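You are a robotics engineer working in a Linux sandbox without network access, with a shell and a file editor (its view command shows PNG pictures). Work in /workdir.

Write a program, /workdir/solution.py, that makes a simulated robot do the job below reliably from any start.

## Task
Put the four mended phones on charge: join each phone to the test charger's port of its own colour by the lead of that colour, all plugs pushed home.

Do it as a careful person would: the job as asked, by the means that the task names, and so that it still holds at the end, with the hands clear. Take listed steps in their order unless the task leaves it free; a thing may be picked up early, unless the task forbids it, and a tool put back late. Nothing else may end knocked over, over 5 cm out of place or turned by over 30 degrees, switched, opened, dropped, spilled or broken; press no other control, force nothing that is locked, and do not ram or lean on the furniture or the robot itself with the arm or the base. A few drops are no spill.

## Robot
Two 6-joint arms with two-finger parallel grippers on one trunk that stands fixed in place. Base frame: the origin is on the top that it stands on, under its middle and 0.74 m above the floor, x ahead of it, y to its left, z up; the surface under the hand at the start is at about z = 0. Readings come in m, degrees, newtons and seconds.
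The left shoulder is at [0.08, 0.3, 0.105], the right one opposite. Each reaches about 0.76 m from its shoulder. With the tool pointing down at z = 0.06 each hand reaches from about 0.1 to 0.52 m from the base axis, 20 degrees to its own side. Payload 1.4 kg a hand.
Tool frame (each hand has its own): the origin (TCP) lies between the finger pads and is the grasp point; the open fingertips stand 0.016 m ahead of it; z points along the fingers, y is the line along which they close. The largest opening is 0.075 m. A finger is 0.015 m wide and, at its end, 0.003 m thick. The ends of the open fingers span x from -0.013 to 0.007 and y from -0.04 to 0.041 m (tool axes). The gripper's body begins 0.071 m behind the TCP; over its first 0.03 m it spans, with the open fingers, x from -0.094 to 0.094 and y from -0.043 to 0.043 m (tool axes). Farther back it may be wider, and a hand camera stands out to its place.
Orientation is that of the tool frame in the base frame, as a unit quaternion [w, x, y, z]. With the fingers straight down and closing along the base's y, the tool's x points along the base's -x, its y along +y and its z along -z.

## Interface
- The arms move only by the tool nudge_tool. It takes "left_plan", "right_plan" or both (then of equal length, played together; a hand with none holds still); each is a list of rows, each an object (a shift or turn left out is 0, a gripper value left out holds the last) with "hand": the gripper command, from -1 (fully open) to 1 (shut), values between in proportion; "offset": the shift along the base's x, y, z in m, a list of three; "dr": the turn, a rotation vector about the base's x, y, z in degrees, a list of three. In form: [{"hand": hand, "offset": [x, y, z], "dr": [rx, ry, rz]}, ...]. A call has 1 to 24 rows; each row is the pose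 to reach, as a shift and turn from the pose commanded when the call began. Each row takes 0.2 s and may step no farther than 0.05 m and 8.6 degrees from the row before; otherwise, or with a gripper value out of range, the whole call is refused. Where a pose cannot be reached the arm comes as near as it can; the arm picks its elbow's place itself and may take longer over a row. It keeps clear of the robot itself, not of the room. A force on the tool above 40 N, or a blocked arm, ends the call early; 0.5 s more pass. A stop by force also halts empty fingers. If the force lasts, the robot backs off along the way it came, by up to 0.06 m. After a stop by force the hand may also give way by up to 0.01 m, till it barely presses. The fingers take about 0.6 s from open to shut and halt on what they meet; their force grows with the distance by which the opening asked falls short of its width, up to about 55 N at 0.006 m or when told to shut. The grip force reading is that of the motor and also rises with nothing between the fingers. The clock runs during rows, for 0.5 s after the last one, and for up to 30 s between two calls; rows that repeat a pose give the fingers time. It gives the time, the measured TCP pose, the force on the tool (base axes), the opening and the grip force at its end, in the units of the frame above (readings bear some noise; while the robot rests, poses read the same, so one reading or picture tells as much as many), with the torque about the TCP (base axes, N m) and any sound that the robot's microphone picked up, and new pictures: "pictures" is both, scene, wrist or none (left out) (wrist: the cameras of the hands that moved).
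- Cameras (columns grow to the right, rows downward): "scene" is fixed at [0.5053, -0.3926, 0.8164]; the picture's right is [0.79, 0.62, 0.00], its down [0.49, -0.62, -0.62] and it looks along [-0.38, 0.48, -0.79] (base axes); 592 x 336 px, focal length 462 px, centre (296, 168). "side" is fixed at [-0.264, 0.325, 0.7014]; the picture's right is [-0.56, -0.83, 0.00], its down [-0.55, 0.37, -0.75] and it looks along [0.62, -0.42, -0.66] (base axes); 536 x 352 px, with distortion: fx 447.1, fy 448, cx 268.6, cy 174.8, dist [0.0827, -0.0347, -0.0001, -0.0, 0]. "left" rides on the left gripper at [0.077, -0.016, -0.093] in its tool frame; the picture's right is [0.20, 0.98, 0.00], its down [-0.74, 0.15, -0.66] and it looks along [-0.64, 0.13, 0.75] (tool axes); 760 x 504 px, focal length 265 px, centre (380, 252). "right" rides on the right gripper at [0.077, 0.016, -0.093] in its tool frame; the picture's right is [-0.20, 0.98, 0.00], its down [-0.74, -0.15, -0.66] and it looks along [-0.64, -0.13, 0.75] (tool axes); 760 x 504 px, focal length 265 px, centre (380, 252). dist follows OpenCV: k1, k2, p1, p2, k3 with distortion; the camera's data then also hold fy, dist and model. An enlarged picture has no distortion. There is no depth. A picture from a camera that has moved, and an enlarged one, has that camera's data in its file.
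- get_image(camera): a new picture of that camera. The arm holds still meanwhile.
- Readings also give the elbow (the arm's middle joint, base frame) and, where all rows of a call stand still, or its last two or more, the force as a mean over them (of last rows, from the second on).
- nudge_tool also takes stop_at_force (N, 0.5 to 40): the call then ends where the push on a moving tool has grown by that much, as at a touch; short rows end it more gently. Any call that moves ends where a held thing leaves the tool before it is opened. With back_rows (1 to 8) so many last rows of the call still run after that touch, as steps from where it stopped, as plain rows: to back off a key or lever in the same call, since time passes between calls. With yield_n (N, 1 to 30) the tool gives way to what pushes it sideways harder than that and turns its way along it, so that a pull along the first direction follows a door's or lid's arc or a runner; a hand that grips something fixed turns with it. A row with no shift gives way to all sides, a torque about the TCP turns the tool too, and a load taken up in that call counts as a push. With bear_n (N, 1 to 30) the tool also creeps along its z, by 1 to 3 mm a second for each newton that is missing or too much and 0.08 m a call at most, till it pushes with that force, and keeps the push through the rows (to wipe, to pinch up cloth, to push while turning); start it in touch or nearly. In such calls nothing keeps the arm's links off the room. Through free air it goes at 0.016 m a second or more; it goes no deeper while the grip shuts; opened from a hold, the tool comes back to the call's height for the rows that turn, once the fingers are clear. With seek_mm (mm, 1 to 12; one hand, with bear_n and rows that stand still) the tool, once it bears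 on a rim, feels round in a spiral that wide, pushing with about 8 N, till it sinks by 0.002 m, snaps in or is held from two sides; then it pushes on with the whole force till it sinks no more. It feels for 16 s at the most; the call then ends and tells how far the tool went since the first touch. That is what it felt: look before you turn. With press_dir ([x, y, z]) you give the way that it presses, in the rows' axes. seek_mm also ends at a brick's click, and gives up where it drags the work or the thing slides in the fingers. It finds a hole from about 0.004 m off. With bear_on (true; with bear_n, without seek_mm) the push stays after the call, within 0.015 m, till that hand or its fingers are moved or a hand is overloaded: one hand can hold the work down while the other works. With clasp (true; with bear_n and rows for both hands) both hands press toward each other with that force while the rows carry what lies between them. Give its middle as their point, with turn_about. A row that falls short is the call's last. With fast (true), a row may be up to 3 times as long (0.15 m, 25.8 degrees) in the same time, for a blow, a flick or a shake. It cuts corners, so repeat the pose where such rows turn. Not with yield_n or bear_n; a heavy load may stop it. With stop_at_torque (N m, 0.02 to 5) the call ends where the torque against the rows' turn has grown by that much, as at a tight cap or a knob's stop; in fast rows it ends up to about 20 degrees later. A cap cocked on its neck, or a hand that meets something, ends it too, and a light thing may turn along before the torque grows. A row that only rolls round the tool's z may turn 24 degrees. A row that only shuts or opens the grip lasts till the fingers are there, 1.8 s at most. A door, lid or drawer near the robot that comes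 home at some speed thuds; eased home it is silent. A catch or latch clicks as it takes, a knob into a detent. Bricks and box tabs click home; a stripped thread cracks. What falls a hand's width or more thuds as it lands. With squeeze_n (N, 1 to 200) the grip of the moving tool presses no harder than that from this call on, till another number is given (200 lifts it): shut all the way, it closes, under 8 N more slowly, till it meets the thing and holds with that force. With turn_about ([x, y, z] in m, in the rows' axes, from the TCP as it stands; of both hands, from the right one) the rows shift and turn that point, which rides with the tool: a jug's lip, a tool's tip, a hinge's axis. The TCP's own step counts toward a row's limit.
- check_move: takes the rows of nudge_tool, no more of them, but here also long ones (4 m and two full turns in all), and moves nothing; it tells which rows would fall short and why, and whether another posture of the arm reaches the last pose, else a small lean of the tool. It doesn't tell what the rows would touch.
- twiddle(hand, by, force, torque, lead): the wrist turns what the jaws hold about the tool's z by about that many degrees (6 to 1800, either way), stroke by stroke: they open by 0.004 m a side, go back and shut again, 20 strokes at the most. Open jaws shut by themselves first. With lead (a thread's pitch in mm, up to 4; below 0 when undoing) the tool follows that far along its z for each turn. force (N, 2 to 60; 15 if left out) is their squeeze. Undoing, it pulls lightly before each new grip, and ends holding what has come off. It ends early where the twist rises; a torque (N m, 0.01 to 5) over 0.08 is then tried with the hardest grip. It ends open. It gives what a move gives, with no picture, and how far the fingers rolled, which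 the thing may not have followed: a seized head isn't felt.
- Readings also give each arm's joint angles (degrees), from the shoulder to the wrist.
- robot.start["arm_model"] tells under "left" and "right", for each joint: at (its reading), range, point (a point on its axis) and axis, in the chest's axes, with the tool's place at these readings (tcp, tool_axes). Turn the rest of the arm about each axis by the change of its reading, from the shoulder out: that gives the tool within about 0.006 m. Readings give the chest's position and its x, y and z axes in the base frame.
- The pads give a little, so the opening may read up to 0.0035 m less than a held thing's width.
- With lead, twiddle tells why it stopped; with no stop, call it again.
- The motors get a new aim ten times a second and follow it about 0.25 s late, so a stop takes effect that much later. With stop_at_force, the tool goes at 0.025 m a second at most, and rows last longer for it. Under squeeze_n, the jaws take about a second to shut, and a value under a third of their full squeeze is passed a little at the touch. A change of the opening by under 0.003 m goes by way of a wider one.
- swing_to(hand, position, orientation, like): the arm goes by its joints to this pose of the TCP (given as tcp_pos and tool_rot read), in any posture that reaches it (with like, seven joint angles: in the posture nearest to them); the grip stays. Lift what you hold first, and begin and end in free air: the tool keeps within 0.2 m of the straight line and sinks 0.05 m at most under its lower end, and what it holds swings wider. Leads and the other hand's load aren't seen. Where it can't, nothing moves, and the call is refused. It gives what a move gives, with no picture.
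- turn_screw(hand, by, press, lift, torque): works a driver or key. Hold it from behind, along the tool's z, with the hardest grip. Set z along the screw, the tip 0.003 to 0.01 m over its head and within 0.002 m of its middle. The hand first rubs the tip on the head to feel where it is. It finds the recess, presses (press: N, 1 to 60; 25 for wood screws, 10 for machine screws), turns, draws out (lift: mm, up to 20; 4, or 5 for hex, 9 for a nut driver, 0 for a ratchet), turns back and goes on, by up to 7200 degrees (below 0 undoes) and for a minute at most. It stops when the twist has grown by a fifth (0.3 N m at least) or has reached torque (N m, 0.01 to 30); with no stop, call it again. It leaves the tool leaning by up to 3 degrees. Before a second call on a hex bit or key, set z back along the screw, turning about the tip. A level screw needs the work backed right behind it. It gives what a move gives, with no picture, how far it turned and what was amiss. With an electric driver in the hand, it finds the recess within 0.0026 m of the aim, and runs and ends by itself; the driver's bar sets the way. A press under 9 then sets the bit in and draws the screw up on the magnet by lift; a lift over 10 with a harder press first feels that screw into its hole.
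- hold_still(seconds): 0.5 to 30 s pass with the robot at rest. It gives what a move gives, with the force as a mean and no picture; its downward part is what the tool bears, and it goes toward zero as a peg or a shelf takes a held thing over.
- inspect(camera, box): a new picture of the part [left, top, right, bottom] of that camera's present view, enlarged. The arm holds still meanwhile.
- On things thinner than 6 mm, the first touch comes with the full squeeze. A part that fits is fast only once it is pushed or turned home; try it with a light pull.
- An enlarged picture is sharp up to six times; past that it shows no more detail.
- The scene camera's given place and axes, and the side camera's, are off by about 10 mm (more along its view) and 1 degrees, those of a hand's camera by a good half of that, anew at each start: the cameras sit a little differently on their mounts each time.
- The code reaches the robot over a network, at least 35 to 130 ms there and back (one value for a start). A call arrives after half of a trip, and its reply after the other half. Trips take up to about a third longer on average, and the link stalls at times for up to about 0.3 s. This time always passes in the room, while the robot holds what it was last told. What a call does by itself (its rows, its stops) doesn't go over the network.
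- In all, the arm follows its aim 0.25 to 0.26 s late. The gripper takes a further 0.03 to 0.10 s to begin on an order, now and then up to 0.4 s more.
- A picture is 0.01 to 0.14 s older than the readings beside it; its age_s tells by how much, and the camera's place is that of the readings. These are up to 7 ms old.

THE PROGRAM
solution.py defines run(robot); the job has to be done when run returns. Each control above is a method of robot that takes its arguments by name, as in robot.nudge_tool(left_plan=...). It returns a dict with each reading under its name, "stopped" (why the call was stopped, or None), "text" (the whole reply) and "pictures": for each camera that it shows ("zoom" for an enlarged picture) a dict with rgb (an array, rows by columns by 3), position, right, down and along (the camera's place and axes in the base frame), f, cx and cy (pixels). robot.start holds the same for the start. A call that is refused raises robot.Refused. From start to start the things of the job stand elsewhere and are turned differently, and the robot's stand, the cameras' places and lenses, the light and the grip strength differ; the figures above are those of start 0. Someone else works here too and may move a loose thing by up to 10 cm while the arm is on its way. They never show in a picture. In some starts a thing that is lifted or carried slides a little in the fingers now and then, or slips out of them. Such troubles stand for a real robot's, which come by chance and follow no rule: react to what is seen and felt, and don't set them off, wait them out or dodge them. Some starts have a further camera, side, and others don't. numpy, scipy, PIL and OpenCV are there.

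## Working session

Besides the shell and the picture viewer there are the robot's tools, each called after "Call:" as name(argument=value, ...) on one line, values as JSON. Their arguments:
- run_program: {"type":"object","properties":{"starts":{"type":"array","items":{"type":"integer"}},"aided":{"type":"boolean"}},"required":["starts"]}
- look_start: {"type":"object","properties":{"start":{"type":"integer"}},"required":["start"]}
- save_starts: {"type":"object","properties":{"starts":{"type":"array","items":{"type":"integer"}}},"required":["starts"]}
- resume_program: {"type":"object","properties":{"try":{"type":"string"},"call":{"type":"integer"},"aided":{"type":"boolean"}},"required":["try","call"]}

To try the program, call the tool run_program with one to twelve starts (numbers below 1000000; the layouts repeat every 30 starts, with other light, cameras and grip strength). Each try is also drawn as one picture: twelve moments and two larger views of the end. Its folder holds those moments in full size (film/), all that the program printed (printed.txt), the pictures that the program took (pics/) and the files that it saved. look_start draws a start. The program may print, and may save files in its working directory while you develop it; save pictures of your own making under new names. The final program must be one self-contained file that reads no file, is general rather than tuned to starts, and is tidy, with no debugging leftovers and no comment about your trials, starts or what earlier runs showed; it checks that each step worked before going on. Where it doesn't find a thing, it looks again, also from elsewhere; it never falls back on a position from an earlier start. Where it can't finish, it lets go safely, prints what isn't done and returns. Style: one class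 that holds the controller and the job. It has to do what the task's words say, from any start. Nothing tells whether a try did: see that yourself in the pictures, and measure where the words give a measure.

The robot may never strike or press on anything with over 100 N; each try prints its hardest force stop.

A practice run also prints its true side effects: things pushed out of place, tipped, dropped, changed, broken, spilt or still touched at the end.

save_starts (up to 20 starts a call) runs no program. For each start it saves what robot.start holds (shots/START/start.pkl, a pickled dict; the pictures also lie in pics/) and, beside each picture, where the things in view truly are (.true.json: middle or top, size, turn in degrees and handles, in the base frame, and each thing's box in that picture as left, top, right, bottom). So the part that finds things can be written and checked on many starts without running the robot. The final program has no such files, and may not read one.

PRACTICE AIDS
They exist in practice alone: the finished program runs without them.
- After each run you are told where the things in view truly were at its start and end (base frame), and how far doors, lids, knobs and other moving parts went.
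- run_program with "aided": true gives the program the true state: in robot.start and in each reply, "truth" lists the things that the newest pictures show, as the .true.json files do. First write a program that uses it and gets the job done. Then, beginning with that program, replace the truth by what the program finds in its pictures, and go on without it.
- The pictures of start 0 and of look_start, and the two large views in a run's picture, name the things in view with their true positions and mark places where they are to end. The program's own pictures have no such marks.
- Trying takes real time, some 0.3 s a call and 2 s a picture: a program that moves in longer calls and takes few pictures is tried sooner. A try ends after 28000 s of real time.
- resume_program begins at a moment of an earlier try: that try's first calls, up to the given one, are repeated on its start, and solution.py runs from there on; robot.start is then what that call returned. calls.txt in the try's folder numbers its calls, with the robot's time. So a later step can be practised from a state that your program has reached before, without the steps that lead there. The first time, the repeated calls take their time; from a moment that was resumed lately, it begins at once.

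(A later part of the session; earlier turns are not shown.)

```bash
cd /workdir && sed -n 860,1290p solution.py
```

```text
        """Take the open hand to a pose to look from; tells whether it got there."""
        if self.can_reach(hand, pose):
            with suppress(Trouble):
                self.travel(hand, pose, grip=-1)
                return True
        return False

    def find_own_fingers(self, hand):
        """Tie the camera to the fingers by where it sees their open ends, the same in two views."""
        arm, places = self.arms[hand], []
        for x, y, yaw in ((0.25, 0.22, 0), (0.24, 0.14, 0), (0.25, 0.05, -20), (0.22, 0.10, 15), (0.28, 0.0, -45),
                          (0.27, 0.18, -30), (0.21, 0.2, -10)):
            pose = frame([x, y * arm["side"], TRAVEL_HEIGHT], hand_axes(np.radians(yaw * arm["side"]), 0))
            if not self.take_view(hand, pose):
                continue
            pic = self.look(hand, apply(inv(arm["read_mount"]), TIP), 3.0)
            tips = find_fingertips(pic)
            if tips is None:
                continue
            sight = rays(pic, tips) @ arm["mount"][:3, :3].T
            span = np.array([0, self.reading[hand + "_grip_width"] + 2 * TIP_INSET, 0])
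            ends = sight * np.linalg.lstsq(np.c_[-sight[0], sight[1]], span, rcond=None)[0][:, None]
            place = TIP - ends.mean(0)
            alike = [other for other in places if np.linalg.norm(other - place) < 0.001]
            if alike:
                arm["mount"][:3, 3] = (place + alike[0]) / 2
                return
            if np.linalg.norm(ends[1] - ends[0] - span) < 0.003:
                places.append(place)
        if places:
            arm["mount"][:3, 3] = np.median(places, 0)

    def ports_in(self, pic):
        """The empty ports that a picture shows: {name: pose in the camera's frame}."""
        upright, ports = pic["pose"][:3, :3].T @ self.row[:3, :3], {}
        for colour, pixel, area in find_slots(pic):
            sight = rays(pic, pixel)[0]
            facing = abs(sight @ upright[:, 0])
            depths = {kind: pic["f"] * np.sqrt(np.prod(SLOT[kind] + RIM) * facing / sight[2] ** 3 / area)
                      for kind in KINDS}
            flanks = apply(frame(sight * depths["wide"], upright), [[0, y, 0] for y in (-0.018, 0.018)])
            same = sample(colour_map(pic, colour), project(pic, flanks)) > 0.5
            kind = "narrow" if same.all() else "wide"
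            guess = frame(sight * depths[kind], upright)
            if same[0] != same[1] or abs((pic["pose"] @ guess)[2, 3] - PORT_HEIGHT) > 0.04:
                continue
            fit = fit_port(pic, colour, kind, guess, 0.02, turn=5.0)
            if fit and fit["share"] > 0.7:
                ports[colour, kind] = fit["pose"]
        return ports

    def spot_ports(self, pic):
        """Note the ports that a picture shows; a port that is empty is not done."""
        for name, pose in self.ports_in(pic).items():
            self.sightings.append((pic["hand"], pic["q"], name, pose))
            self.ports.setdefault(name, pic["pose"] @ pose)
            self.done.discard(name)

    def calibrate(self):
        """Fit the places of the ports and the errors of both arms to all sightings of ports."""
        names = sorted(self.ports)

        def unpack(x):
            row = level([x[18], 0, PORT_HEIGHT], x[19])
            return row, {name: row @ frame(x[20 + 3 * k:23 + 3 * k]) for k, name in enumerate(names)}

        def misfit(x):
            ports, cameras, out = unpack(x)[1], {}, []
            for hand, q, name, seen in self.sightings:
                key = hand, q.tobytes()
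                if key not in cameras:
                    cameras[key] = inv(self.camera(hand, q, x[:9] if hand == "left" else x[9:18]))
                expected = cameras[key] @ ports[name]
                off, sight = seen[:3, 3] - expected[:3, 3], unit(seen[:3, 3])
                out += [(off - 0.6 * (off @ sight) * sight) / 0.0012,
                        rotvec(seen[:3, :3] @ expected[:3, :3].T) / np.radians(1.5)]
            out = np.concatenate(out)
            return np.r_[np.sign(out) * 2 * np.sqrt(np.log1p(out ** 2 / 4)), x / spread]

        spread = np.r_[([0.035] * 6 + [0.003] * 3) * 2, 10, 1, [0.001, 10, 0.001] * len(names)]
        ahead = np.median([port[0, 3] for port in self.ports.values()])
        guess = np.r_[self.arms["left"]["error"], self.arms["right"]["error"], ahead, heading(self.row),
                      np.ravel([[0, self.ports[name][1, 3], 0] for name in names])]
        x = least_squares(misfit, guess, x_scale=np.minimum(spread, 0.03), method="lm", max_nfev=1500).x
        self.arms["left"]["error"], self.arms["right"]["error"] = x[:9], x[9:18]
        self.row, self.ports = unpack(x)

    def park(self, hand):
        side = self.arms[hand]["side"]
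        self.travel(hand, frame([0.37, 0.30 * side, 0.13], hand_axes(0, 10)))
        self.arms[hand]["parked"] = True

    def middle(self):
        """Pose of the middle of the charger's face."""
        across = [port[1, 3] for name, port in self.ports.items() if name[1] == "wide"]
        y = np.mean(across) if across else 0.0
        return frame([self.row[0, 3] - y * np.tan(heading(self.row)), y, PORT_HEIGHT], self.row[:3, :3])

    def view_row(self, hand, back, across, height, yaw, tilt):
        """Look for ports from a place given from the charger; across and yaw count towards the hand's own side."""
        side, middle = self.arms[hand]["side"], self.middle()
        y = side * np.clip(side * middle[1, 3] + across, -0.03, 0.33)
        pose = frame([middle[0, 3] - back, y, height], hand_axes(np.radians(yaw * side), tilt))
        if not self.take_view(hand, pose):
            return
        camera = self.camera(hand)[:3, 3]
        for turn in (-22, 22):
            y = camera[1] + (middle[0, 3] - camera[0]) * np.tan(np.radians(yaw * side + turn))
            self.spot_ports(self.look_at(hand, [middle[0, 3], y, PORT_HEIGHT], 3.0))
        if self.ports:
            self.row[0, 3] = np.median([port[0, 3] for port in self.ports.values()])

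    def survey(self):
        """Find the eight ports, and learn each arm's errors from them."""
        for hand in HANDS:
            self.find_own_fingers(hand)
            for view in ((0.08, 0.06, 0.10, 0, 25), (0.06, -0.03, 0.09, 20, 30), (0.07, 0.15, 0.09, -30, 25),
                         (0.05, 0.19, 0.09, 0, 25)):
                self.view_row(hand, *view)
        for back, hand, across in product((0.09, 0.04), HANDS[::-1], (0.28, 0.22, 0.12, 0.0)):
            if len(self.ports) < len(COLOURS) * len(KINDS):
                self.view_row(hand, back, across, 0.08, 0, 25)
        if len(self.ports) < len(COLOURS) * len(KINDS):
            raise Trouble("not all ports can be seen")
        self.calibrate()

    # ------------------------------------------------------------ finding the plugs

    def fixtures(self, pic):
        """Mask of the charger, the phones and the plugs that sit in them."""
        mask = np.zeros(pic["rgb"].shape[:2], np.uint8)
        for name, port in self.ports.items():
            boxes = [([0.075, 0, 0.002], [0.080, 0.042, 0.014]) if name[1] == "narrow"
                     else ([0.04, 0, 0.003], [0.044, 0.022, 0.020])]
            if name in self.done:
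                boxes.append(([-0.014, 0, 0], [0.018, 0.013, 0.007]))
            for centre, half in boxes:
                corners = apply(inv(pic["pose"]) @ port, centre + CORNERS * half)
                if (corners[:, 2] > 0.01).all():
                    cv2.fillConvexPoly(mask, cv2.convexHull(project(pic, corners).astype(np.int32)), 1)
        return mask > 0

    def spot_plugs(self, pic):
        """Note the cables and the loose plugs that a picture shows."""
        camera, hidden = inv(pic["pose"]), self.fixtures(pic)
        seen, masks = table_view(pic, hidden | (broad(finger_mask(pic), 13) > 0))
        inner = cv2.erode(seen.astype(np.uint8), np.ones((21, 21), np.uint8))
        self.crossings = [crossing for crossing in self.crossings if not inner[cells_of(crossing[2])]]
        self.crossings += find_crossings(masks)
        turns = [camera[:3, :3] @ rot([0, 0, yaw]) for yaw in np.radians(np.arange(0, 360, 9))]
        for colour, mask in masks.items():
            points = TABLE[::2, ::2, :2][mask[::2, ::2] > 0]
            self.cables[colour] = np.vstack([self.cables[colour][~seen[cells_of(self.cables[colour])]], points])
            kinds = [kind for kind in KINDS if (colour, kind) not in self.done]
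            cover = hidden | other_colours(pic, colour)
            matches = [match_plug(pic, colour, apply(camera, place), turns, kinds, hidden=cover)
                       for place in (thick_patches(mask) if kinds else [])]
            found = {}
            for score, kind, pose in sorted(matches, key=lambda match: -match[0]):
                pose = pic["pose"] @ pose
                if score > 0.62 and kind not in found and all(gap(pose, other)[0] > 0.018 for other in found.values()):
                    found[kind] = pose
                    self.note_plug((colour, kind), pose, score - 0.5 * gap(pose, pic["pose"])[0])

    def note_plug(self, name, pose, score):
        """Keep the best sighting of a plug since the last move; of two names for one thing the better one wins."""
        partner = partner_of(name)
        twin = partner in self.plugs and gap(self.plugs[partner], pose)[0] < 0.012
        if score > max(self.scores.get(name, 0), twin * self.scores.get(partner, 0)):
            self.plugs[name] = level([*pose[:2, 3], BODY[name[1]][2] / 2], heading(pose))
            self.scores[name] = score
            if twin:
                self.forget(partner)

    def forget(self, name):
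        self.plugs.pop(name, None)
        self.scores.pop(name, None)

    def overlook(self, hand, x, y, least_tilt=0):
        """Look down on the table round a place; with the fingers leaning back the view reaches nearer to the trunk."""
        side = self.arms[hand]["side"]
        place = [np.clip(x, 0.20, self.row[0, 3] - 0.06), side * np.clip(side * y, -0.03, 0.30)]
        for tilt, height in product(range(least_tilt, 21, 10), (0.10, 0.085)):
            pose = frame([*place, height], hand_axes(0, tilt))
            if self.take_view(hand, pose):
                self.spot_plugs(self.look(hand))
                return

    def looker(self, y):
        """The hand to look at a place with: the one at work, if it gets there."""
        active = [hand for hand, arm in self.arms.items() if not arm["parked"] and arm["side"] * y > -0.08]
        return active[0] if active else HANDS[int(y < 0)]

    def look_for(self, name, hand=None):
        """Look at a plug's last place, and forget the plug if it is not there."""
        x, y = self.plugs[name][:2, 3]
        self.overlook(hand or self.looker(y), x - 0.01, y)
        if name not in self.scores:
            self.forget(name)

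    def trace(self, colour):
        """Look at the bend of a lead, for other leads that lie on it."""
        self.traced.add(colour)
        shape = self.shape(colour)
        x, y = shape[len(shape) // 2]
        self.overlook(self.looker(y), x + 0.07, y, least_tilt=-20)

    def find_missing(self):
        """Look all over the table for plugs whose place is not known."""
        middle = self.middle()
        for back, y in ((0.10, -0.20), (0.10, -0.06), (0.10, 0.08), (0.10, 0.22), (0.19, 0.22), (0.19, 0.08),
                        (0.19, -0.06), (0.19, -0.20), (0.10, -0.32), (0.06, -0.13), (0.06, 0.0), (0.06, 0.15),
                        (0.10, 0.34)):
            if self.searched or len(self.plugs) + len(self.done) == len(self.ports):
                return
            self.overlook(self.looker(middle[1, 3] + y), middle[0, 3] - back, middle[1, 3] + y)
        self.searched = True

    def check_ports(self):
        """Look at all ports again; those that turn out empty are no longer counted as done."""
        for hand in HANDS:
            for across in (0.02, 0.17):
                self.view_row(hand, 0.05, across, 0.09, 0, 25)

    # ------------------------------------------------------------ handling a plug

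    def measure_plug(self, hand, name, plug, zoom, slack, touching=False):
        """A close look at a plug that lies near this pose; gives its pose.

        With the fingertips touching the table, they tell how far off the plug is, unless its outline speaks against it.
        """
        colour, kind = name
        pic = self.look_at(hand, plug[:3, 3], zoom)
        guess, cover = inv(pic["pose"]) @ plug, other_colours(pic, colour)

        def fit(seed, depth=0.003, roll=3, nod=1, weight=1.0):
            found = fit_plug(pic, colour, kind, seed, [0.005, 0.005, depth, roll, nod, 8], hidden=cover)
            return (found["share"] * weight, found["pose"]) if found else (0.0, seed)

        turns = [guess[:3, :3] @ rot([0, 0, yaw]) for yaw in np.radians(np.arange(-16, 17, 4))]
        score, _, pose = match_plug(pic, colour, guess[:3, 3], turns, [kind], slack, cover)
        fits = [fit(pose)]
        if fits[0][0] < 0.6:
            fits += [fit(guess), fit(pose, 0.005, 20, 8, 0.8)]
        share, pose = max(fits, key=lambda item: item[0])
        if touching:
            camera, middle = pic["pose"][2, 3], apply(self.tool(hand), TIP)[2] + BODY[kind][2] / 2
            down = frame(pose[:3, 3] * (camera - middle) / (camera - (pic["pose"] @ pose)[2, 3]), pose[:3, :3])
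            fits.append(fit(down, 0.0002, weight=1.15))
        share, pose = max(fits, key=lambda item: item[0])
        if share < 0.25 or score + share < 0.85:
            raise Trouble("the plug is not where it was")
        self.check_fork(pic, name, pic["pose"] @ pose)
        return unrolled(pic["pose"] @ pose)

    def check_fork(self, pic, name, plug):
        """Make sure that no lead that is plugged in passes where the fingers close round a thing at this pose."""
        grid = np.array(list(product(np.arange(-0.035, 0.005, 0.002), np.arange(-0.016, 0.017, 0.002), [0])))
        pixels = project(pic, apply(inv(pic["pose"]) @ plug, grid))
        pixels = pixels[in_picture(pic, pixels)]
        for colour in set(self.seated()) - {name[0]}:
            count = (sample(colour_map(pic, colour), pixels) > 0.6).sum()
            if count > 6:
                self.snags[name] += 1
                raise Trouble("another lead is between the fingers")

    def sink(self, hand, place):
        """How far below the table to aim, so that the fingertips just bear on it."""
        reach = np.linalg.norm(place[:2, 3] - self.arms[hand]["chain"]["points"][0, :2])
        return np.interp(reach, [0.2, 0.32], [0.0015, 0.004])

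    def lower(self, hand, pose, sink):
        """Bring the fingertips straight down on to the table, once they stand right over their place."""
        hover = frame([0, 0, 0.014]) @ pose
        for _ in range(3):
            self.go(hand, frame([0, 0, 0.008]) @ hover, hover, step=0.004)
            if np.linalg.norm((self.tool(hand) - hover)[:2, 3]) < 0.0022:
                break
        self.go(hand, frame([0, 0, -sink]) @ pose, step=0.004, learn=False)

    def pick(self, name, hand, tilt):
        """Grip a plug across its body, with the fingertips on the table, and lift it."""
        arm, kind, plug = self.arms[hand], name[1], self.plugs[name]
        grip = grip_pose(kind, tilt)
        sink = self.sink(hand, plug)
        self.travel(hand, frame([0, 0, 0.03]) @ plug @ grip, grip=1 - 2 * (BODY[kind][1] + 0.013) / FULL_OPENING)
        plug = self.measure_plug(hand, name, plug, 3.5, 0.018)
        for attempt in range(3):
            if not self.can_reach(hand, raised(plug @ grip, CARRY_HEIGHT)):
                plug = level(plug[:3, 3], heading(plug))
            self.lower(hand, plug @ grip, sink)
            plug = self.measure_plug(hand, name, plug, 4.5, 0.008, touching=True)
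            off = apply(inv(plug) @ self.tool(hand), TIP) - apply(grip, TIP)
            if -0.003 - 0.001 * attempt < off[0] < 0.003 and abs(off[1]) < 0.004 + 0.0007 * attempt and off[2] < 0.0025:
                break
            if off[2] > 0.007 or attempt == 2:
                raise Trouble("the fingers do not get round the plug")
            sink += min(sink, 0.003) * (off[2] > 0.0025)
        held = inv(self.tool(hand)) @ plug
        held = frame(held[:3, 3] * [1, 0, 1], rot([0, np.arctan2(held[0, 2], held[0, 0]), 0]))
        self.held = {"hand": hand, "name": name, "pose": held}
        self.disturb(name[0])
        with suppress(Trouble):
            self.send(hand, [arm["aim"]] * 3, grip=1)
        self.check_grip()
        self.withdraw(hand, CARRY_HEIGHT)
        self.snags[name] = 0

    def disturb(self, colour):
        """Forget how the cable of a lead lay."""
        self.cables[colour] = np.zeros((0, 2))
        self.crossings = [crossing for crossing in self.crossings if colour not in crossing[:2]]
        self.searched = False

    def check_grip(self):
        width = self.reading[self.held["hand"] + "_grip_width"]
        if not -0.0032 < width - BODY[self.held["name"][1]][1] < 0.0008:
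            raise Trouble("the plug is not in the fingers as it should be")

    def nose(self):
        """Pose of the tip of the held plug."""
        return self.tool(self.held["hand"]) @ self.held["pose"] @ nose_of(self.held["name"][1])

    def tool_for(self, pose, offset=(0, 0, 0)):
        """The tool's pose that puts the held plug's tip at an offset from a pose."""
        return pose @ frame(offset) @ inv(self.held["pose"] @ nose_of(self.held["name"][1]))

    def track_held(self, pic):
        """Follow a small slip of the plug in the fingers, as far as it shows across the line of sight."""
        mount = self.arms[pic["hand"]]["mount"]
        guess = inv(mount) @ self.held["pose"]
        fit = fit_plug(pic, *self.held["name"], guess, [0.002, 0.0001, 0.001, 0.1, 3, 0.1], ends_only=True)
        slip = fit and fit["pose"][:3, 3] - guess[:3, 3]
        slip = fit and slip - (slip @ unit(guess[:3, 3])) * unit(guess[:3, 3])
        if fit and fit["share"] > 0.1:
            if np.linalg.norm(slip) > 0.0035:
                raise Trouble("the plug has slipped in the fingers")
            self.held["pose"] = mount @ frame(slip) @ guess

    def carry(self, *poses):
        """Take the held plug over the other leads; the poses are the tool's."""
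        hand = self.held["hand"]
        stops = [self.tool(hand), *poses]
        arches = [self.span(colour) for colour in self.seated() if self.is_crossed(colour)]
        over = [stops[0]] + [between(a, b, share) for a, b in zip(stops, stops[1:]) for share in (0.25, 0.5, 0.75, 1)]
        for k, pose in enumerate(over):
            room = min([outside(pose, arch) for arch in arches], default=1.0)
            over[k] = raised(pose, np.interp(room, [0.04, 0.07], [TRAVEL_HEIGHT, CARRY_HEIGHT]))
        self.go(hand, *over, poses[-1], step=0.018, turn=4.0)
        self.check_grip()

    def let_go(self):
        """Open the fingers a little and draw them up."""
        hand, (_, kind) = self.held["hand"], self.held["name"]
        self.held = None
        self.open_to(hand, BODY[kind][1] + 0.010)
        self.withdraw(hand)

    def put_down(self, place, shove=np.zeros(3)):
        """Lay the held plug on the table at a pose; going beyond that first shoves the rest of the lead along."""
        hand, name = self.held["hand"], self.held["name"]
        pose = frame([0, 0, BODY[name[1]][2] / 2 - place[2, 3]]) @ place @ inv(self.held["pose"])
        aside = apply(inv(self.middle()), place[:3, 3])[1]
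        across = np.clip(aside + shove[1], -BENCH, BENCH) - aside if shove[1] else 0.0
        beyond = [raised(frame([shove[0] * share, across, 0]) @ pose, CARRY_HEIGHT) for share in (1, 0.5, 0)]
        self.carry(*[via for via in beyond if self.can_reach(hand, via)][:1], frame([0, 0, 0.015]) @ pose)
        with suppress(Trouble):
            self.go(hand, pose, step=0.005, learn=False)
        self.plugs[name] = place
        self.let_go()

    def tug(self, name):
        """Drag a plug that cannot be picked up into the open, by its own cable."""
        hold, goal, hand, tilt = self.plan_tug(name)
        grip, plug = grip_pose("wide", tilt), self.plugs[name]
        self.travel(hand, frame([0, 0, 0.03]) @ hold @ grip, grip=1 - 2 * 0.022 / FULL_OPENING)
        self.lower(hand, hold @ grip, self.sink(hand, hold))
        pic = self.look_at(hand, hold[:3, 3], 3.5)
        self.check_fork(pic, name, hold @ frame([0.008, 0, 0]))
        across = apply(inv(self.arms[hand]["mount"]), TIP + np.linspace([0, -0.009, -0.002], [0, 0.009, -0.002], 19))
        if sample(colour_map(pic, name[0]), project(pic, across)).max() < 0.5:
            raise Trouble("the cable is not between the fingers")
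        self.disturb(name[0])
        try:
            self.send(hand, [self.arms[hand]["aim"]] * 3, grip=1)
            if self.reading[hand + "_grip_width"] > 0.004:
                raise Trouble("the fingers hold more than the cable")
            lift = frame([0, 0, 0.006])
            self.go(hand, lift @ hold @ grip, lift @ goal @ grip, step=0.008, turn=4.0, learn=False)
            self.plugs[name] = goal @ inv(hold) @ plug
        finally:
            self.open_to(hand, 0.016)
        self.withdraw(hand)

    # ------------------------------------------------------------ plugging in

    def view_port(self, first):
        """With the plug beside its port, measure the port, beginning at the given view; gives its pose."""
        hand, name = self.held["hand"], self.held["name"]
        arm, port, seen = self.arms[hand], self.ports[name], []
        aside = arm["side"] * (BODY[name[1]][1] / 2 + 0.020)
        views = [[-0.030, aside, 0.016], [-0.028, aside * 1.3, 0.026], [-0.030, -aside * 1.4, 0.020]]
        for offset in np.roll(views, -first, 0):
            if not self.can_reach(hand, self.tool_for(port, offset)):
                continue
            self.carry(self.tool_for(port, offset))
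            pic = self.look_at(hand, port[:3, 3], 6)
            cover = body_outline(pic, inv(arm["mount"]) @ self.held["pose"], name[1], tip=True)
            found = match_port(pic, *name, inv(pic["pose"]) @ port, cover, 0.009)
            fit = found and fit_port(pic, *name, found[0], 0.006, reach=0.001)
            pose = fit["pose"] if fit and fit["share"] > 0.65 else self.ports_in(pic).get(name)
            if pose is not None:
                place = (pic["pose"] @ pose)[:3, 3]
                seen.append((abs((place - port[:3, 3]) @ port[:3, 0] - 0.0034), frame(place, port[:3, :3])))
                if seen[-1][0] < 0.0065:
                    break
        if not seen:
            raise Trouble("the port cannot be seen")
        return min(seen, key=lambda view: view[0])[1]

    def sight(self, port, pic, reach):
        """Correct a port's place by what shows of it between the fingers, ahead of the held plug."""
        name = self.held["name"]
        cover = body_outline(pic, inv(self.arms[pic["hand"]]["mount"]) @ self.held["pose"], name[1], tip=True)
        found = match_port(pic, *name, inv(pic["pose"]) @ port, cover, reach)
        if found and found[1] > 0.009:
            port = pic["pose"] @ found[0]
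        return port

    def line_up(self, port, offset):
        """Bring the plug's tip on to the line of sight through its port.
```

```bash
cd /workdir && sed -n 1290,1716p solution.py
```

```text
        """Bring the plug's tip on to the line of sight through its port.

        An error in depth does no harm along that line. Gives the port's corrected pose and the line's direction.
        """
        hand = self.held["hand"]
        way = port[:3, :3].T @ (self.nose()[:3, 3] - self.camera(hand)[:3, 3])
        way /= way[0]
        gate = offset - 0.005 * way
        height = max(0.0, (inv(port) @ self.nose())[2, 3] - 0.002)
        self.go(hand, self.tool_for(port, [-0.026, 0, height]), self.tool_for(port, [-0.024, gate[1], 0]),
                self.tool_for(port, [-0.018, gate[1], 0]), step=0.003)
        pic = self.look_at(hand, apply(self.nose(), [-0.008, 0, 0]), 6)
        self.track_held(pic)
        port = self.sight(port, pic, 0.004)
        self.go(hand, self.tool_for(port, [-0.012, gate[1], 0.0005]), step=0.0015)
        port = self.sight(port, self.look_at(hand, apply(self.nose(), [-0.008, 0, 0]), 6), 0.002)
        for attempt in range(4):
            self.go(hand, self.tool_for(port, gate - 0.007 * way), self.tool_for(port, gate), step=0.0015)
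            miss = (inv(port) @ self.nose())[:3, 3] - gate
            if np.linalg.norm(miss - miss[0] * way) < 0.0008 + 0.0002 * attempt:
                break
        return port, way

    def push_home(self, port, offset, way, regardless):
        """Lead the tip on to the port and, unless it has dropped below it, bear on it till it snaps in.

        A phone that stands forward of its stop slides back first; the push follows it.
        """
        hand, kind = self.held["hand"], self.held["name"][1]
        arm, touch, end = self.arms[hand], offset + 0.004 * way, SHELL[kind] + 0.002
        self.go(hand, self.tool_for(port, touch), step=0.001, learn=False)
        if (inv(port) @ self.nose())[2, 3] < -0.0023 and not regardless:
            return
        path = self.plan(hand, [self.tool_for(port, [end, *touch[1:]])], least=10)
        if path is None:
            raise Blocked(f"the {hand} arm cannot reach")
        pose, jac = forward(arm["chain"], path[-1], True)
        lever = pose[:3, :3] @ (self.held["pose"] @ nose_of(kind))[:3, 3]
        per_newton = jac.T @ np.r_[port[:3, 0], np.cross(lever, port[:3, 0])] / STIFFNESS
        per_metre = np.linalg.solve(jac, np.r_[port[:3, 0], 0, 0, 0])
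        force = PUSH
        with suppress(Trouble):
            loads = np.outer(np.linspace(0, 1, len(path)) ** 1.5 * force, per_newton)
            self.follow(hand, path, learn=False, loads=loads)
            for harder in (4.0, 0.0):
                slide = np.clip((inv(port) @ self.nose())[0, 3] - end - 0.003, 0, 0.014) * (kind == "narrow")
                if self.snapped or not (harder or slide > 0.003):
                    break
                force, end = force + harder, end + slide
                more = harder * per_newton + slide * per_metre
                self.send(hand, [arm["aim"] + more * share for share in (0.2, 0.4, 0.6, 0.8, 1, 1)])
        rest = arm["q"] - 0.00012 * force * per_metre + arm["edges"].mean(0)
        self.send(hand, [arm["aim"] + (rest - arm["aim"]) * share for share in (0.3, 0.6, 0.85, 1)])

    def insert(self):
        """Put the held plug into its port and let go of it."""
        hand, name = self.held["hand"], self.held["name"]
        port, self.snapped = None, False
        for attempt, (y, z) in enumerate(((0.4, 1.7), (1.3, 1.9), (0.3, 0.3), (-0.8, 1.7), (0.6, 3.2))):
            if port is None:
                port = self.view_port(attempt and 1 + attempt // 2)
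            offset = np.array([0, y * self.arms[hand]["side"], z]) / 1000
            port, way = self.line_up(port, offset)
            self.push_home(port, offset, way, attempt > 2)
            if self.snapped:
                self.done.add(name)
                self.forget(name)
                self.let_go()
                return
            ahead = (inv(port) @ self.nose())[0, 3]
            back = frame(-max(ahead + 0.008, 0.012) * port[:3, 0])
            self.go(hand, back @ self.tool(hand), step=0.002, learn=False)
            self.check_grip()
            if attempt == 2 or abs(ahead - 0.002) > 0.006:
                port = None
        raise Trouble("the plug does not go in")

    # ------------------------------------------------------------ choosing the next move

    def seat(self, name):
        """Pose of a plug that is pushed home."""
        return self.ports[name] @ frame([-BODY[name[1]][0] / 2, 0, 0])

    def takers(self, plug, tilt):
        """The hands that can grip a plug at this pose with their fingers leaning so."""
        key = tilt, plug.round(3).tobytes()
        if key not in self.reach:
            grip = plug @ grip_pose("wide", tilt)
            clear = tilt == TILT or self.depth(plug) > 0.045 - tilt / 1000
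            self.reach[key] = [hand for hand in HANDS
                               if clear and self.can_reach(hand, grip, raised(grip, TRAVEL_HEIGHT))]
        barred = [hand for hand, place in self.barred if gap(plug, place)[0] < 0.02]
        return [hand for hand in self.reach[key] if hand not in barred]

    def grip_for(self, name, plug, place=None):
        """The hand and the tilt to take a plug from this pose to a place, or else into its port; or None."""
        tilts = [TILT] if place is None else [TILT, TILT / 2, 0]
        place = frame([0.015, 0, 0]) @ self.seat(name) if place is None else place
        y = (plug[1, 3] + 2 * place[1, 3]) / 3
        grips = sorted(product(HANDS, tilts), key=lambda grip: -self.arms[grip[0]]["side"] * y - 0.008 * grip[1])
        return next(((hand, tilt) for hand, tilt in grips
                     if hand in self.takers(plug, tilt) and hand in self.takers(place, tilt)), None)

    def side_of(self, name):
        """Whether a plug lay to the left (1) or right (-1) of its partner at first; its cable is untwisted so."""
        wide, narrow = (self.plugs.get((name[0], kind)) for kind in KINDS)
        if name[0] not in self.sides and wide is not None and narrow is not None:
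            self.sides[name[0]] = np.sign(apply(inv(wide), narrow[:3, 3])[1])
        return self.sides.get(name[0], 0) * (1 if name[1] == "narrow" else -1)

    def depth(self, plug):
        """How far a plug lies from the row of ports."""
        return -apply(inv(self.row), plug[:3, 3])[0]

    def span(self, colour):
        """Plan view of a lead once it is plugged in."""
        if colour not in self.spans:
            self.spans[colour] = lead_shape(*(self.seat((colour, kind)) for kind in KINDS))
        return self.spans[colour]

    def is_opposite(self, colour, other):
        """Whether a lead's narrow plug lay on the side that faces away from the phone of the given other colour."""
        across = self.ports[other, "narrow"][1, 3] - self.ports[colour, "wide"][1, 3]
        return self.side_of((colour, "narrow")) * across < 0

    def is_crossed(self, colour):
        """Whether a lead's narrow plug has to be carried over its own cable, which then sweeps the table."""
        return self.is_opposite(colour, colour)

    def overlaps(self, upper, lower):
        """The places where one lead lies on another."""
        return [place for *pair, place in self.crossings if pair == [upper, lower]]

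    def headroom(self, colour, name, plug):
        """How far a lead, once plugged in, stays from a plug at this pose, and from where its partner tows it."""
        poses = [plug]
        if name[1] == "narrow" and partner_of(name) not in self.done:
            poses.append(towed(plug, self.seat(partner_of(name)), self.side_of(name)))
        return min(outside(pose, self.span(colour)) for pose in poses) + 1.0 * (self.depth(plug) > SIDING - 0.02)

    def seated(self):
        return [colour for colour in COLOURS if all((colour, kind) in self.done for kind in KINDS)]

    def loose(self):
        return [colour for colour in COLOURS if self.ends(colour)]

    def ends(self, colour):
        """The loose plugs of a lead, as far as they are found: {name: pose}."""
        return {name: self.plugs[name] for name in product([colour], KINDS) if name in self.plugs}

    def shape(self, colour, ends=None):
        """Plan view of a loose lead, from its wide plug to its narrow one, as it lies or with its plugs elsewhere."""
        ends = ends or self.ends(colour)
        name = next(iter(ends))
        beside = ends[name] @ frame([0, -SPREAD * (self.side_of(name) or 1), 0])
        return lead_shape(*(self.seat(key) if key in self.done else ends.get(key, beside)
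                            for key in product([colour], KINDS)))

    def way_to(self, name, place):
        """How much of a lead lies between one of its plugs and a place on it, from 0 to 1."""
        shape = self.shape(name[0])
        share = np.linalg.norm(shape - place, axis=1).argmin() / (len(shape) - 1)
        return share if name[1] == "wide" else 1 - share

    def crowds(self, colour, name):
        """Whether a lead lies where the fingers have to come down for a plug, other than right beneath it."""
        plug = self.plugs[name]
        beneath = any(room_round(plug, place) < 0.015 for place in self.overlaps(name[0], colour))
        close = room_round(plug, self.cables[colour]) < BODY[name[1]][1] / 2 + 0.008
        return colour != name[0] and close and not beneath

    def blocks(self, other, colour):
        """Whether another lead has to be laid aside before a lead is plugged in."""
        return bool(any(self.headroom(colour, *end) < 0.032 for end in self.ends(other).items())
                    or self.overlaps(other, colour) or self.crowds(other, next(iter(self.ends(colour)))))

    def lane(self, colour):
        """Plan view of a lead that is pushed straight back on to the siding."""
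        back = SIDING - np.mean([self.depth(plug) for plug in self.ends(colour).values()])
        return self.shape(colour) - [max(back, 0.0), 0]

    def bother(self, colour):
        """How hard it is to lay a lead aside."""
        others, lane = [other for other in self.loose() if other != colour], self.lane(colour)
        wide, narrow = (level([*end, 0.004], 0) for end in lane[[0, -1]])
        return (1.0 + 1.5 * any(self.overlaps(other, colour) for other in others)
                + 1.5 * any(cdist(lane, self.shape(other)).min() < 0.01 for other in others)
                + 1.0 * (not self.takers(wide, TILT)) + 1.2 * (not self.takers(wide, 0) or not self.takers(narrow, 0)))

    def lead_order(self):
        """The order of the loose leads that needs the fewest and the easiest moves out of the way."""
        colours = self.loose()
        bother = {colour: self.bother(colour) for colour in colours}
        blocking = [pair for pair in permutations(colours, 2) if self.blocks(*pair)]

        def cost(order):
            total = 2.0 * (self.goal in order[1:])
            for k, colour in enumerate(order):
                total += bother[colour] * any((colour, other) in blocking for other in order[:k])
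                total += 5.0 * self.is_crossed(colour) * sum(not self.is_opposite(colour, other) for other in order[:k])
                total += k * (20.0 * ((colour, "wide") in self.done) - 0.3 * self.setbacks[colour, "wide"])
            return total

        return min(permutations(colours), key=cost)

    def berths(self, colour):
        """The ways to lay the loose plugs of a lead side by side, facing the ports: each is {name: pose}."""
        middle, sides = self.middle(), {name: self.side_of(name) for name in self.ends(colour)}
        return [{name: middle @ frame([-depth, (k + 2 * side) * SPREAD / 4, 0.004 - PORT_HEIGHT])
                 for name, side in sides.items()}
                for depth in (0.075, 0.11, 0.16, SIDING, SIDING + 0.02) for k in range(-14, 15)]

    def rate_berth(self, colour, berth, earlier, obstacles, is_next):
        """What speaks against a berth: the way there, the leads to be plugged in before it and those that lie about."""
        first, now, then = next(iter(berth)), self.shape(colour), self.shape(colour, berth)
        neighbours = np.reshape([plug[:2, 3] for name, plug in self.plugs.items() if name[0] != colour], (-1, 2))
        cost = sum((weight if is_next else 0.5) * (not self.grip_for(first, frame([-spare, 0, 0]) @ berth[first]))
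                   for spare, weight in ((0.0, 9.0), (0.018, 3.0)))
        if partner_of(first) in self.done:
            cost += 12.0 * (gap(berth[first], self.seat(partner_of(first)))[0] > TETHER)
        for name, place in berth.items():
            way = place[:2, 3] - self.plugs[name][:2, 3]
            cost += np.abs(way) @ [2.0, 5.0] + 8.0 * (not self.grip_for(name, place, place))
            cost += sum(np.interp(self.headroom(other, name, place), [0.034, 0.036, 0.08], [weight, 0.8, 0])
                        for other, weight in earlier.items())
            cost += np.interp(room_round(place, neighbours, (-0.025, 0, 0.025)), [0.024, 0.036], [4.0, 0])
        for points, weight in obstacles:
            cost += np.interp(cdist(then, points).min(), [0.008, 0.04], [weight, 0])
            cost += np.interp(cdist((now + then) / 2, points).min(), [0.004, 0.02], [weight / 3, 0])
        return cost

    def first_step(self, name, berth, others):
        """Where to take one plug on the way to a berth, without passing its partner; and what speaks against it.

        The partner slides along on the table, and must not catch on the others.
        """
        place, partner = berth[name], partner_of(name)
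        if partner not in berth:
            return place, 0.0
        side, start = self.side_of(name), self.plugs[partner][:2, 3]
        cost = 4.0 * (cdist(np.linspace(start, berth[partner][:2, 3], 12), others).min(initial=1.0) < 0.01)
        short = 0.035 - side * (place[1, 3] - start[1])
        if short > 0 and side * (place[1, 3] - self.plugs[name][1, 3]) < 0:
            place = frame([0, side * short, 0]) @ place
            cost += 2.5 + 2.0 * (room_round(place, others) < 0.015)
        return place, cost

    def lay_aside(self, colour, order, aside):
        """The best move that takes a lead out of the way: (cost, name of the plug to carry, berth), or None."""
        ahead = order[:order.index(colour)]
        earlier = {other: 10.0 if other not in ahead[1:] else 3.0 for other in ahead + tuple(self.seated())}
        obstacles = [(np.array([[0.03, 0.0]] + [arm["chain"]["points"][0, :2] for arm in self.arms.values()]), 0.7)]
        others = np.zeros((0, 2))
        for other in set(order) - {colour}:
            weight = 4.0 if other in ahead or self.overlaps(colour, other) else 2.0
            obstacles += [(np.vstack([self.shape(other), self.cables[other]]), weight)]
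            others = np.vstack([others, obstacles[-1][0]])
            obstacles += [(self.lane(other), 1.5)] * (other in aside)
        handicaps = {name: min(self.setbacks[name], 3) + 1.5 * max(self.shifts[name] - 1, 0)
                     + 5.0 * any(self.crowds(other, name) for other in COLOURS) for name in self.ends(colour)}
        moves = []
        for berth in self.berths(colour):
            cost = self.rate_berth(colour, berth, earlier, obstacles, aside == order[:1])
            for name in berth:
                place, extra = self.first_step(name, berth, others)
                way = gap(place, self.plugs[name])[0]
                if way > 0.025 and self.grip_for(name, self.plugs[name], place):
                    moves.append((cost + extra + handicaps[name] - min(way, 0.1), name, {**berth, name: place}))
        return min(moves, key=lambda move: move[0], default=None)

    def plan_tug(self, name):
        """Where to take a plug's cable and where to drag it to: (pose, pose, hand, tilt)."""
        plug, partner = self.plugs[name], partner_of(name)
        spans = [self.span(colour) for colour in self.seated()]
        others = np.vstack([points for colour, points in self.cables.items() if colour != name[0]] + spans
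                           + [pose[:2, 3] for key, pose in self.plugs.items() if key != name])
        holds = [hold @ level([0, 0, 0], turn) for hold in cable_behind(plug, self.cables[name[0]])[1:]
                 for turn in (0, np.pi)]
        holds = [hold for hold in holds if self.grip_for(name, hold, hold)]
        if not holds:
            raise Trouble("the cable cannot be got at")
        hold = max(holds, key=lambda hold: min(room_round(hold, others), 0.03) - 0.1 * gap(hold, plug)[0])
        moves = []
        for x, y, share in product(np.arange(-0.09, 0.1, 0.03), np.arange(-0.09, 0.1, 0.03), (0, 0.4)):
            goal = level(hold[:3, 3] + [x, y, 0], heading(hold) - share * heading(plug))
            then, grip = goal @ inv(hold) @ plug, self.grip_for(name, hold, goal)
            on_bench = self.depth(then) > 0.06 and abs(goal[1, 3] - self.middle()[1, 3]) < BENCH
            if grip and on_bench and np.hypot(x, y) > 0.035:
                cost = np.interp(room_round(then, others, np.arange(-0.04, 0.02, 0.01)), [0.015, 0.05], [6, 0])
                cost += 6.0 * any(outside(then, span) < 0 for span in spans) + 15 * np.hypot(x, y)
                cost += 2.0 * (not self.grip_for(name, then)) + 4.0 * (not self.grip_for(name, then, then))
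                if partner in self.done:
                    slack = TETHER - gap(hold, plug)[0] / 2 - gap(goal, self.seat(partner))[0]
                    cost += 20.0 * (min(slack, TETHER - gap(then, self.seat(partner))[0]) < 0)
                moves.append((cost, (hold, goal, *grip)))
        if not moves:
            raise Trouble("there is no room to drag the plug to")
        return min(moves, key=lambda move: move[0])[1]

    def unhook(self, colours):
        """Where two leads each lie on the other: the move that undoes their front crossing, or None.

        The plug of the one that is on top there goes back over it, into the loop of the other.
        """
        choices = [(self.way_to(name, place) + min(self.way_to(key, place) for key in self.ends(lower)), name, lower)
                   for upper, lower in permutations(colours, 2) for place in self.overlaps(upper, lower)
                   for name in self.ends(upper)]
        _, name, lower = min(choices)
        shape = self.shape(lower)
        place = level([*(shape[4] + shape[-5]) / 2, 0.004], heading(self.plugs[name]))
        return (name, {name: place}) if self.grip_for(name, self.plugs[name], place) else None

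    def next_move(self):
        """The next move: (name of a plug, berth for its lead or None to plug it in)."""
        order = self.lead_order()
        name = next(iter(self.ends(order[0])))
        movable = [colour for colour in order
                   if sum(self.shifts[colour, kind] for kind in KINDS) < (9 if colour == name[0] else 5)]
        aside = [colour for colour in movable if colour != name[0] and self.blocks(colour, name[0])]
        if not aside and name[0] in movable and not self.grip_for(name, self.plugs[name]):
            aside = [name[0]]
        for upper in movable * 2:
            if upper not in aside and any(self.overlaps(upper, lower) for lower in aside):
                aside.append(upper)
        free = [colour for colour in aside if not any(self.overlaps(upper, colour) for upper in aside)]
        if aside and not free:
            move = self.unhook(aside)
            if move:
                return move
        moves = [move for move in (self.lay_aside(colour, order, aside) for colour in free or aside) if move]
        return min(moves, key=lambda move: move[0])[1:] if moves else (name, None)

    # ------------------------------------------------------------ the job

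    def make(self, name, berth):
        """Plug a plug in, or take it to its lead's berth; one that cannot be picked up is dragged into the open."""
        plug, place, partner = self.plugs[name], berth and berth[name], partner_of(name)
        grip = self.snags[name] < 2 and self.grip_for(name, plug, place)
        try:
            if not grip:
                self.snags[name] = 0
                self.setbacks[name] += 1
                self.tug(name)
                return
            self.snags[name] += 1
            self.pick(name, *grip)
            if berth:
                lag = berth[partner][:3, 3] - self.plugs[partner][:3, 3] if partner in berth else np.zeros(3)
                shove = unit(lag) * GIVE * (np.linalg.norm(lag) > 0.025)
                self.put_down(place, shove * [1, shove[1] * self.side_of(name) > 0, 0])
                self.shifts[name] += 1
            else:
                self.insert()
        except Trouble as trouble:
            self.setbacks[name] += 1
            if isinstance(trouble, Blocked) and grip and (berth or not self.held):
                self.barred.append((grip[0], place if self.held else plug))
            self.put_back()
        finally:
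            self.scores.clear()
            self.traced.clear()

    def put_back(self):
        """Lay a held plug back where it was picked up, or just let go if it is no longer held properly."""
        with suppress(Trouble):
            if self.held:
                self.check_grip()
                self.put_down(self.plugs[self.held["name"]])
        with suppress(Trouble):
            if self.held:
                self.let_go()

    def choose(self):
        """The next move, once the plugs that it depends on have been seen afresh; None if no loose plug is found."""
        for _ in range(14):
            self.find_missing()
            if not self.plugs:
                return None
            name, berth = self.next_move()
            opening = name[1] == "wide" and not berth
            stale = [key for key in (self.plugs if opening else self.ends(name[0])) if key not in self.scores]
            if stale:
                self.look_for(min(stale, key=lambda key: self.arms[self.looker(self.plugs[key][1, 3])]["parked"]))
            elif (opening or berth) and name[0] not in self.traced and len(self.loose()) > 1:
                self.trace(name[0])
            else:
                break
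        return (name, berth) if name in self.plugs else None

    def work(self):
        """Look, choose a move and make it, till all plugs are in and a last look finds no port empty."""
        for _ in range(MOST_MOVES):
            if len(self.done) == len(self.ports):
                self.check_ports()
                if len(self.done) == len(self.ports):
                    return
            move = self.choose()
            if move is None:
                raise Trouble("no loose plug can be found")
            if self.setbacks[move[0]] > MOST_SETBACKS:
                raise Trouble("too many attempts have failed")
            self.goal = self.lead_order()[0]
            self.make(*move)
            for name in (move[0], partner_of(move[0])):
                if name in self.plugs and name not in self.scores:
                    self.look_for(name)

    def run(self):
        """Do the job, leave both hands empty and clear, and tell what is not done."""
        try:
            self.survey()
            self.work()
        except (Trouble, self.robot.Refused) as trouble:
            print(f"Stopped: {trouble}.")
        finally:
            self.put_back()
            for hand, arm in self.arms.items():
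                if not arm["parked"]:
                    with suppress(Trouble):
                        self.park(hand)
        missing = [f"{kind} {colour}" for colour, kind in product(COLOURS, KINDS) if (colour, kind) not in self.done]
        print("Not plugged in: " + ", ".join(missing) + "." if missing else "All four phones are on charge.")


def run(robot):
    PhoneCharging(robot).run()
```

```bash
cd /workdir && cp solution.py scratch/final_a.py && cp -r src scratch/old/src_033 && python3 -m py_compile solution.py && grep -nE "open\(|pickle|np\.save|np\.load|imwrite|imread|truth|print\(" solution.py; df -h /workdir | tail -1
```

```text
1703:            print(f"Stopped: {trouble}.")
1711:        print("Not plugged in: " + ", ".join(missing) + "." if missing else "All four phones are on charge.")
/dev/vda        252G  2.2G   79G   3% /
```

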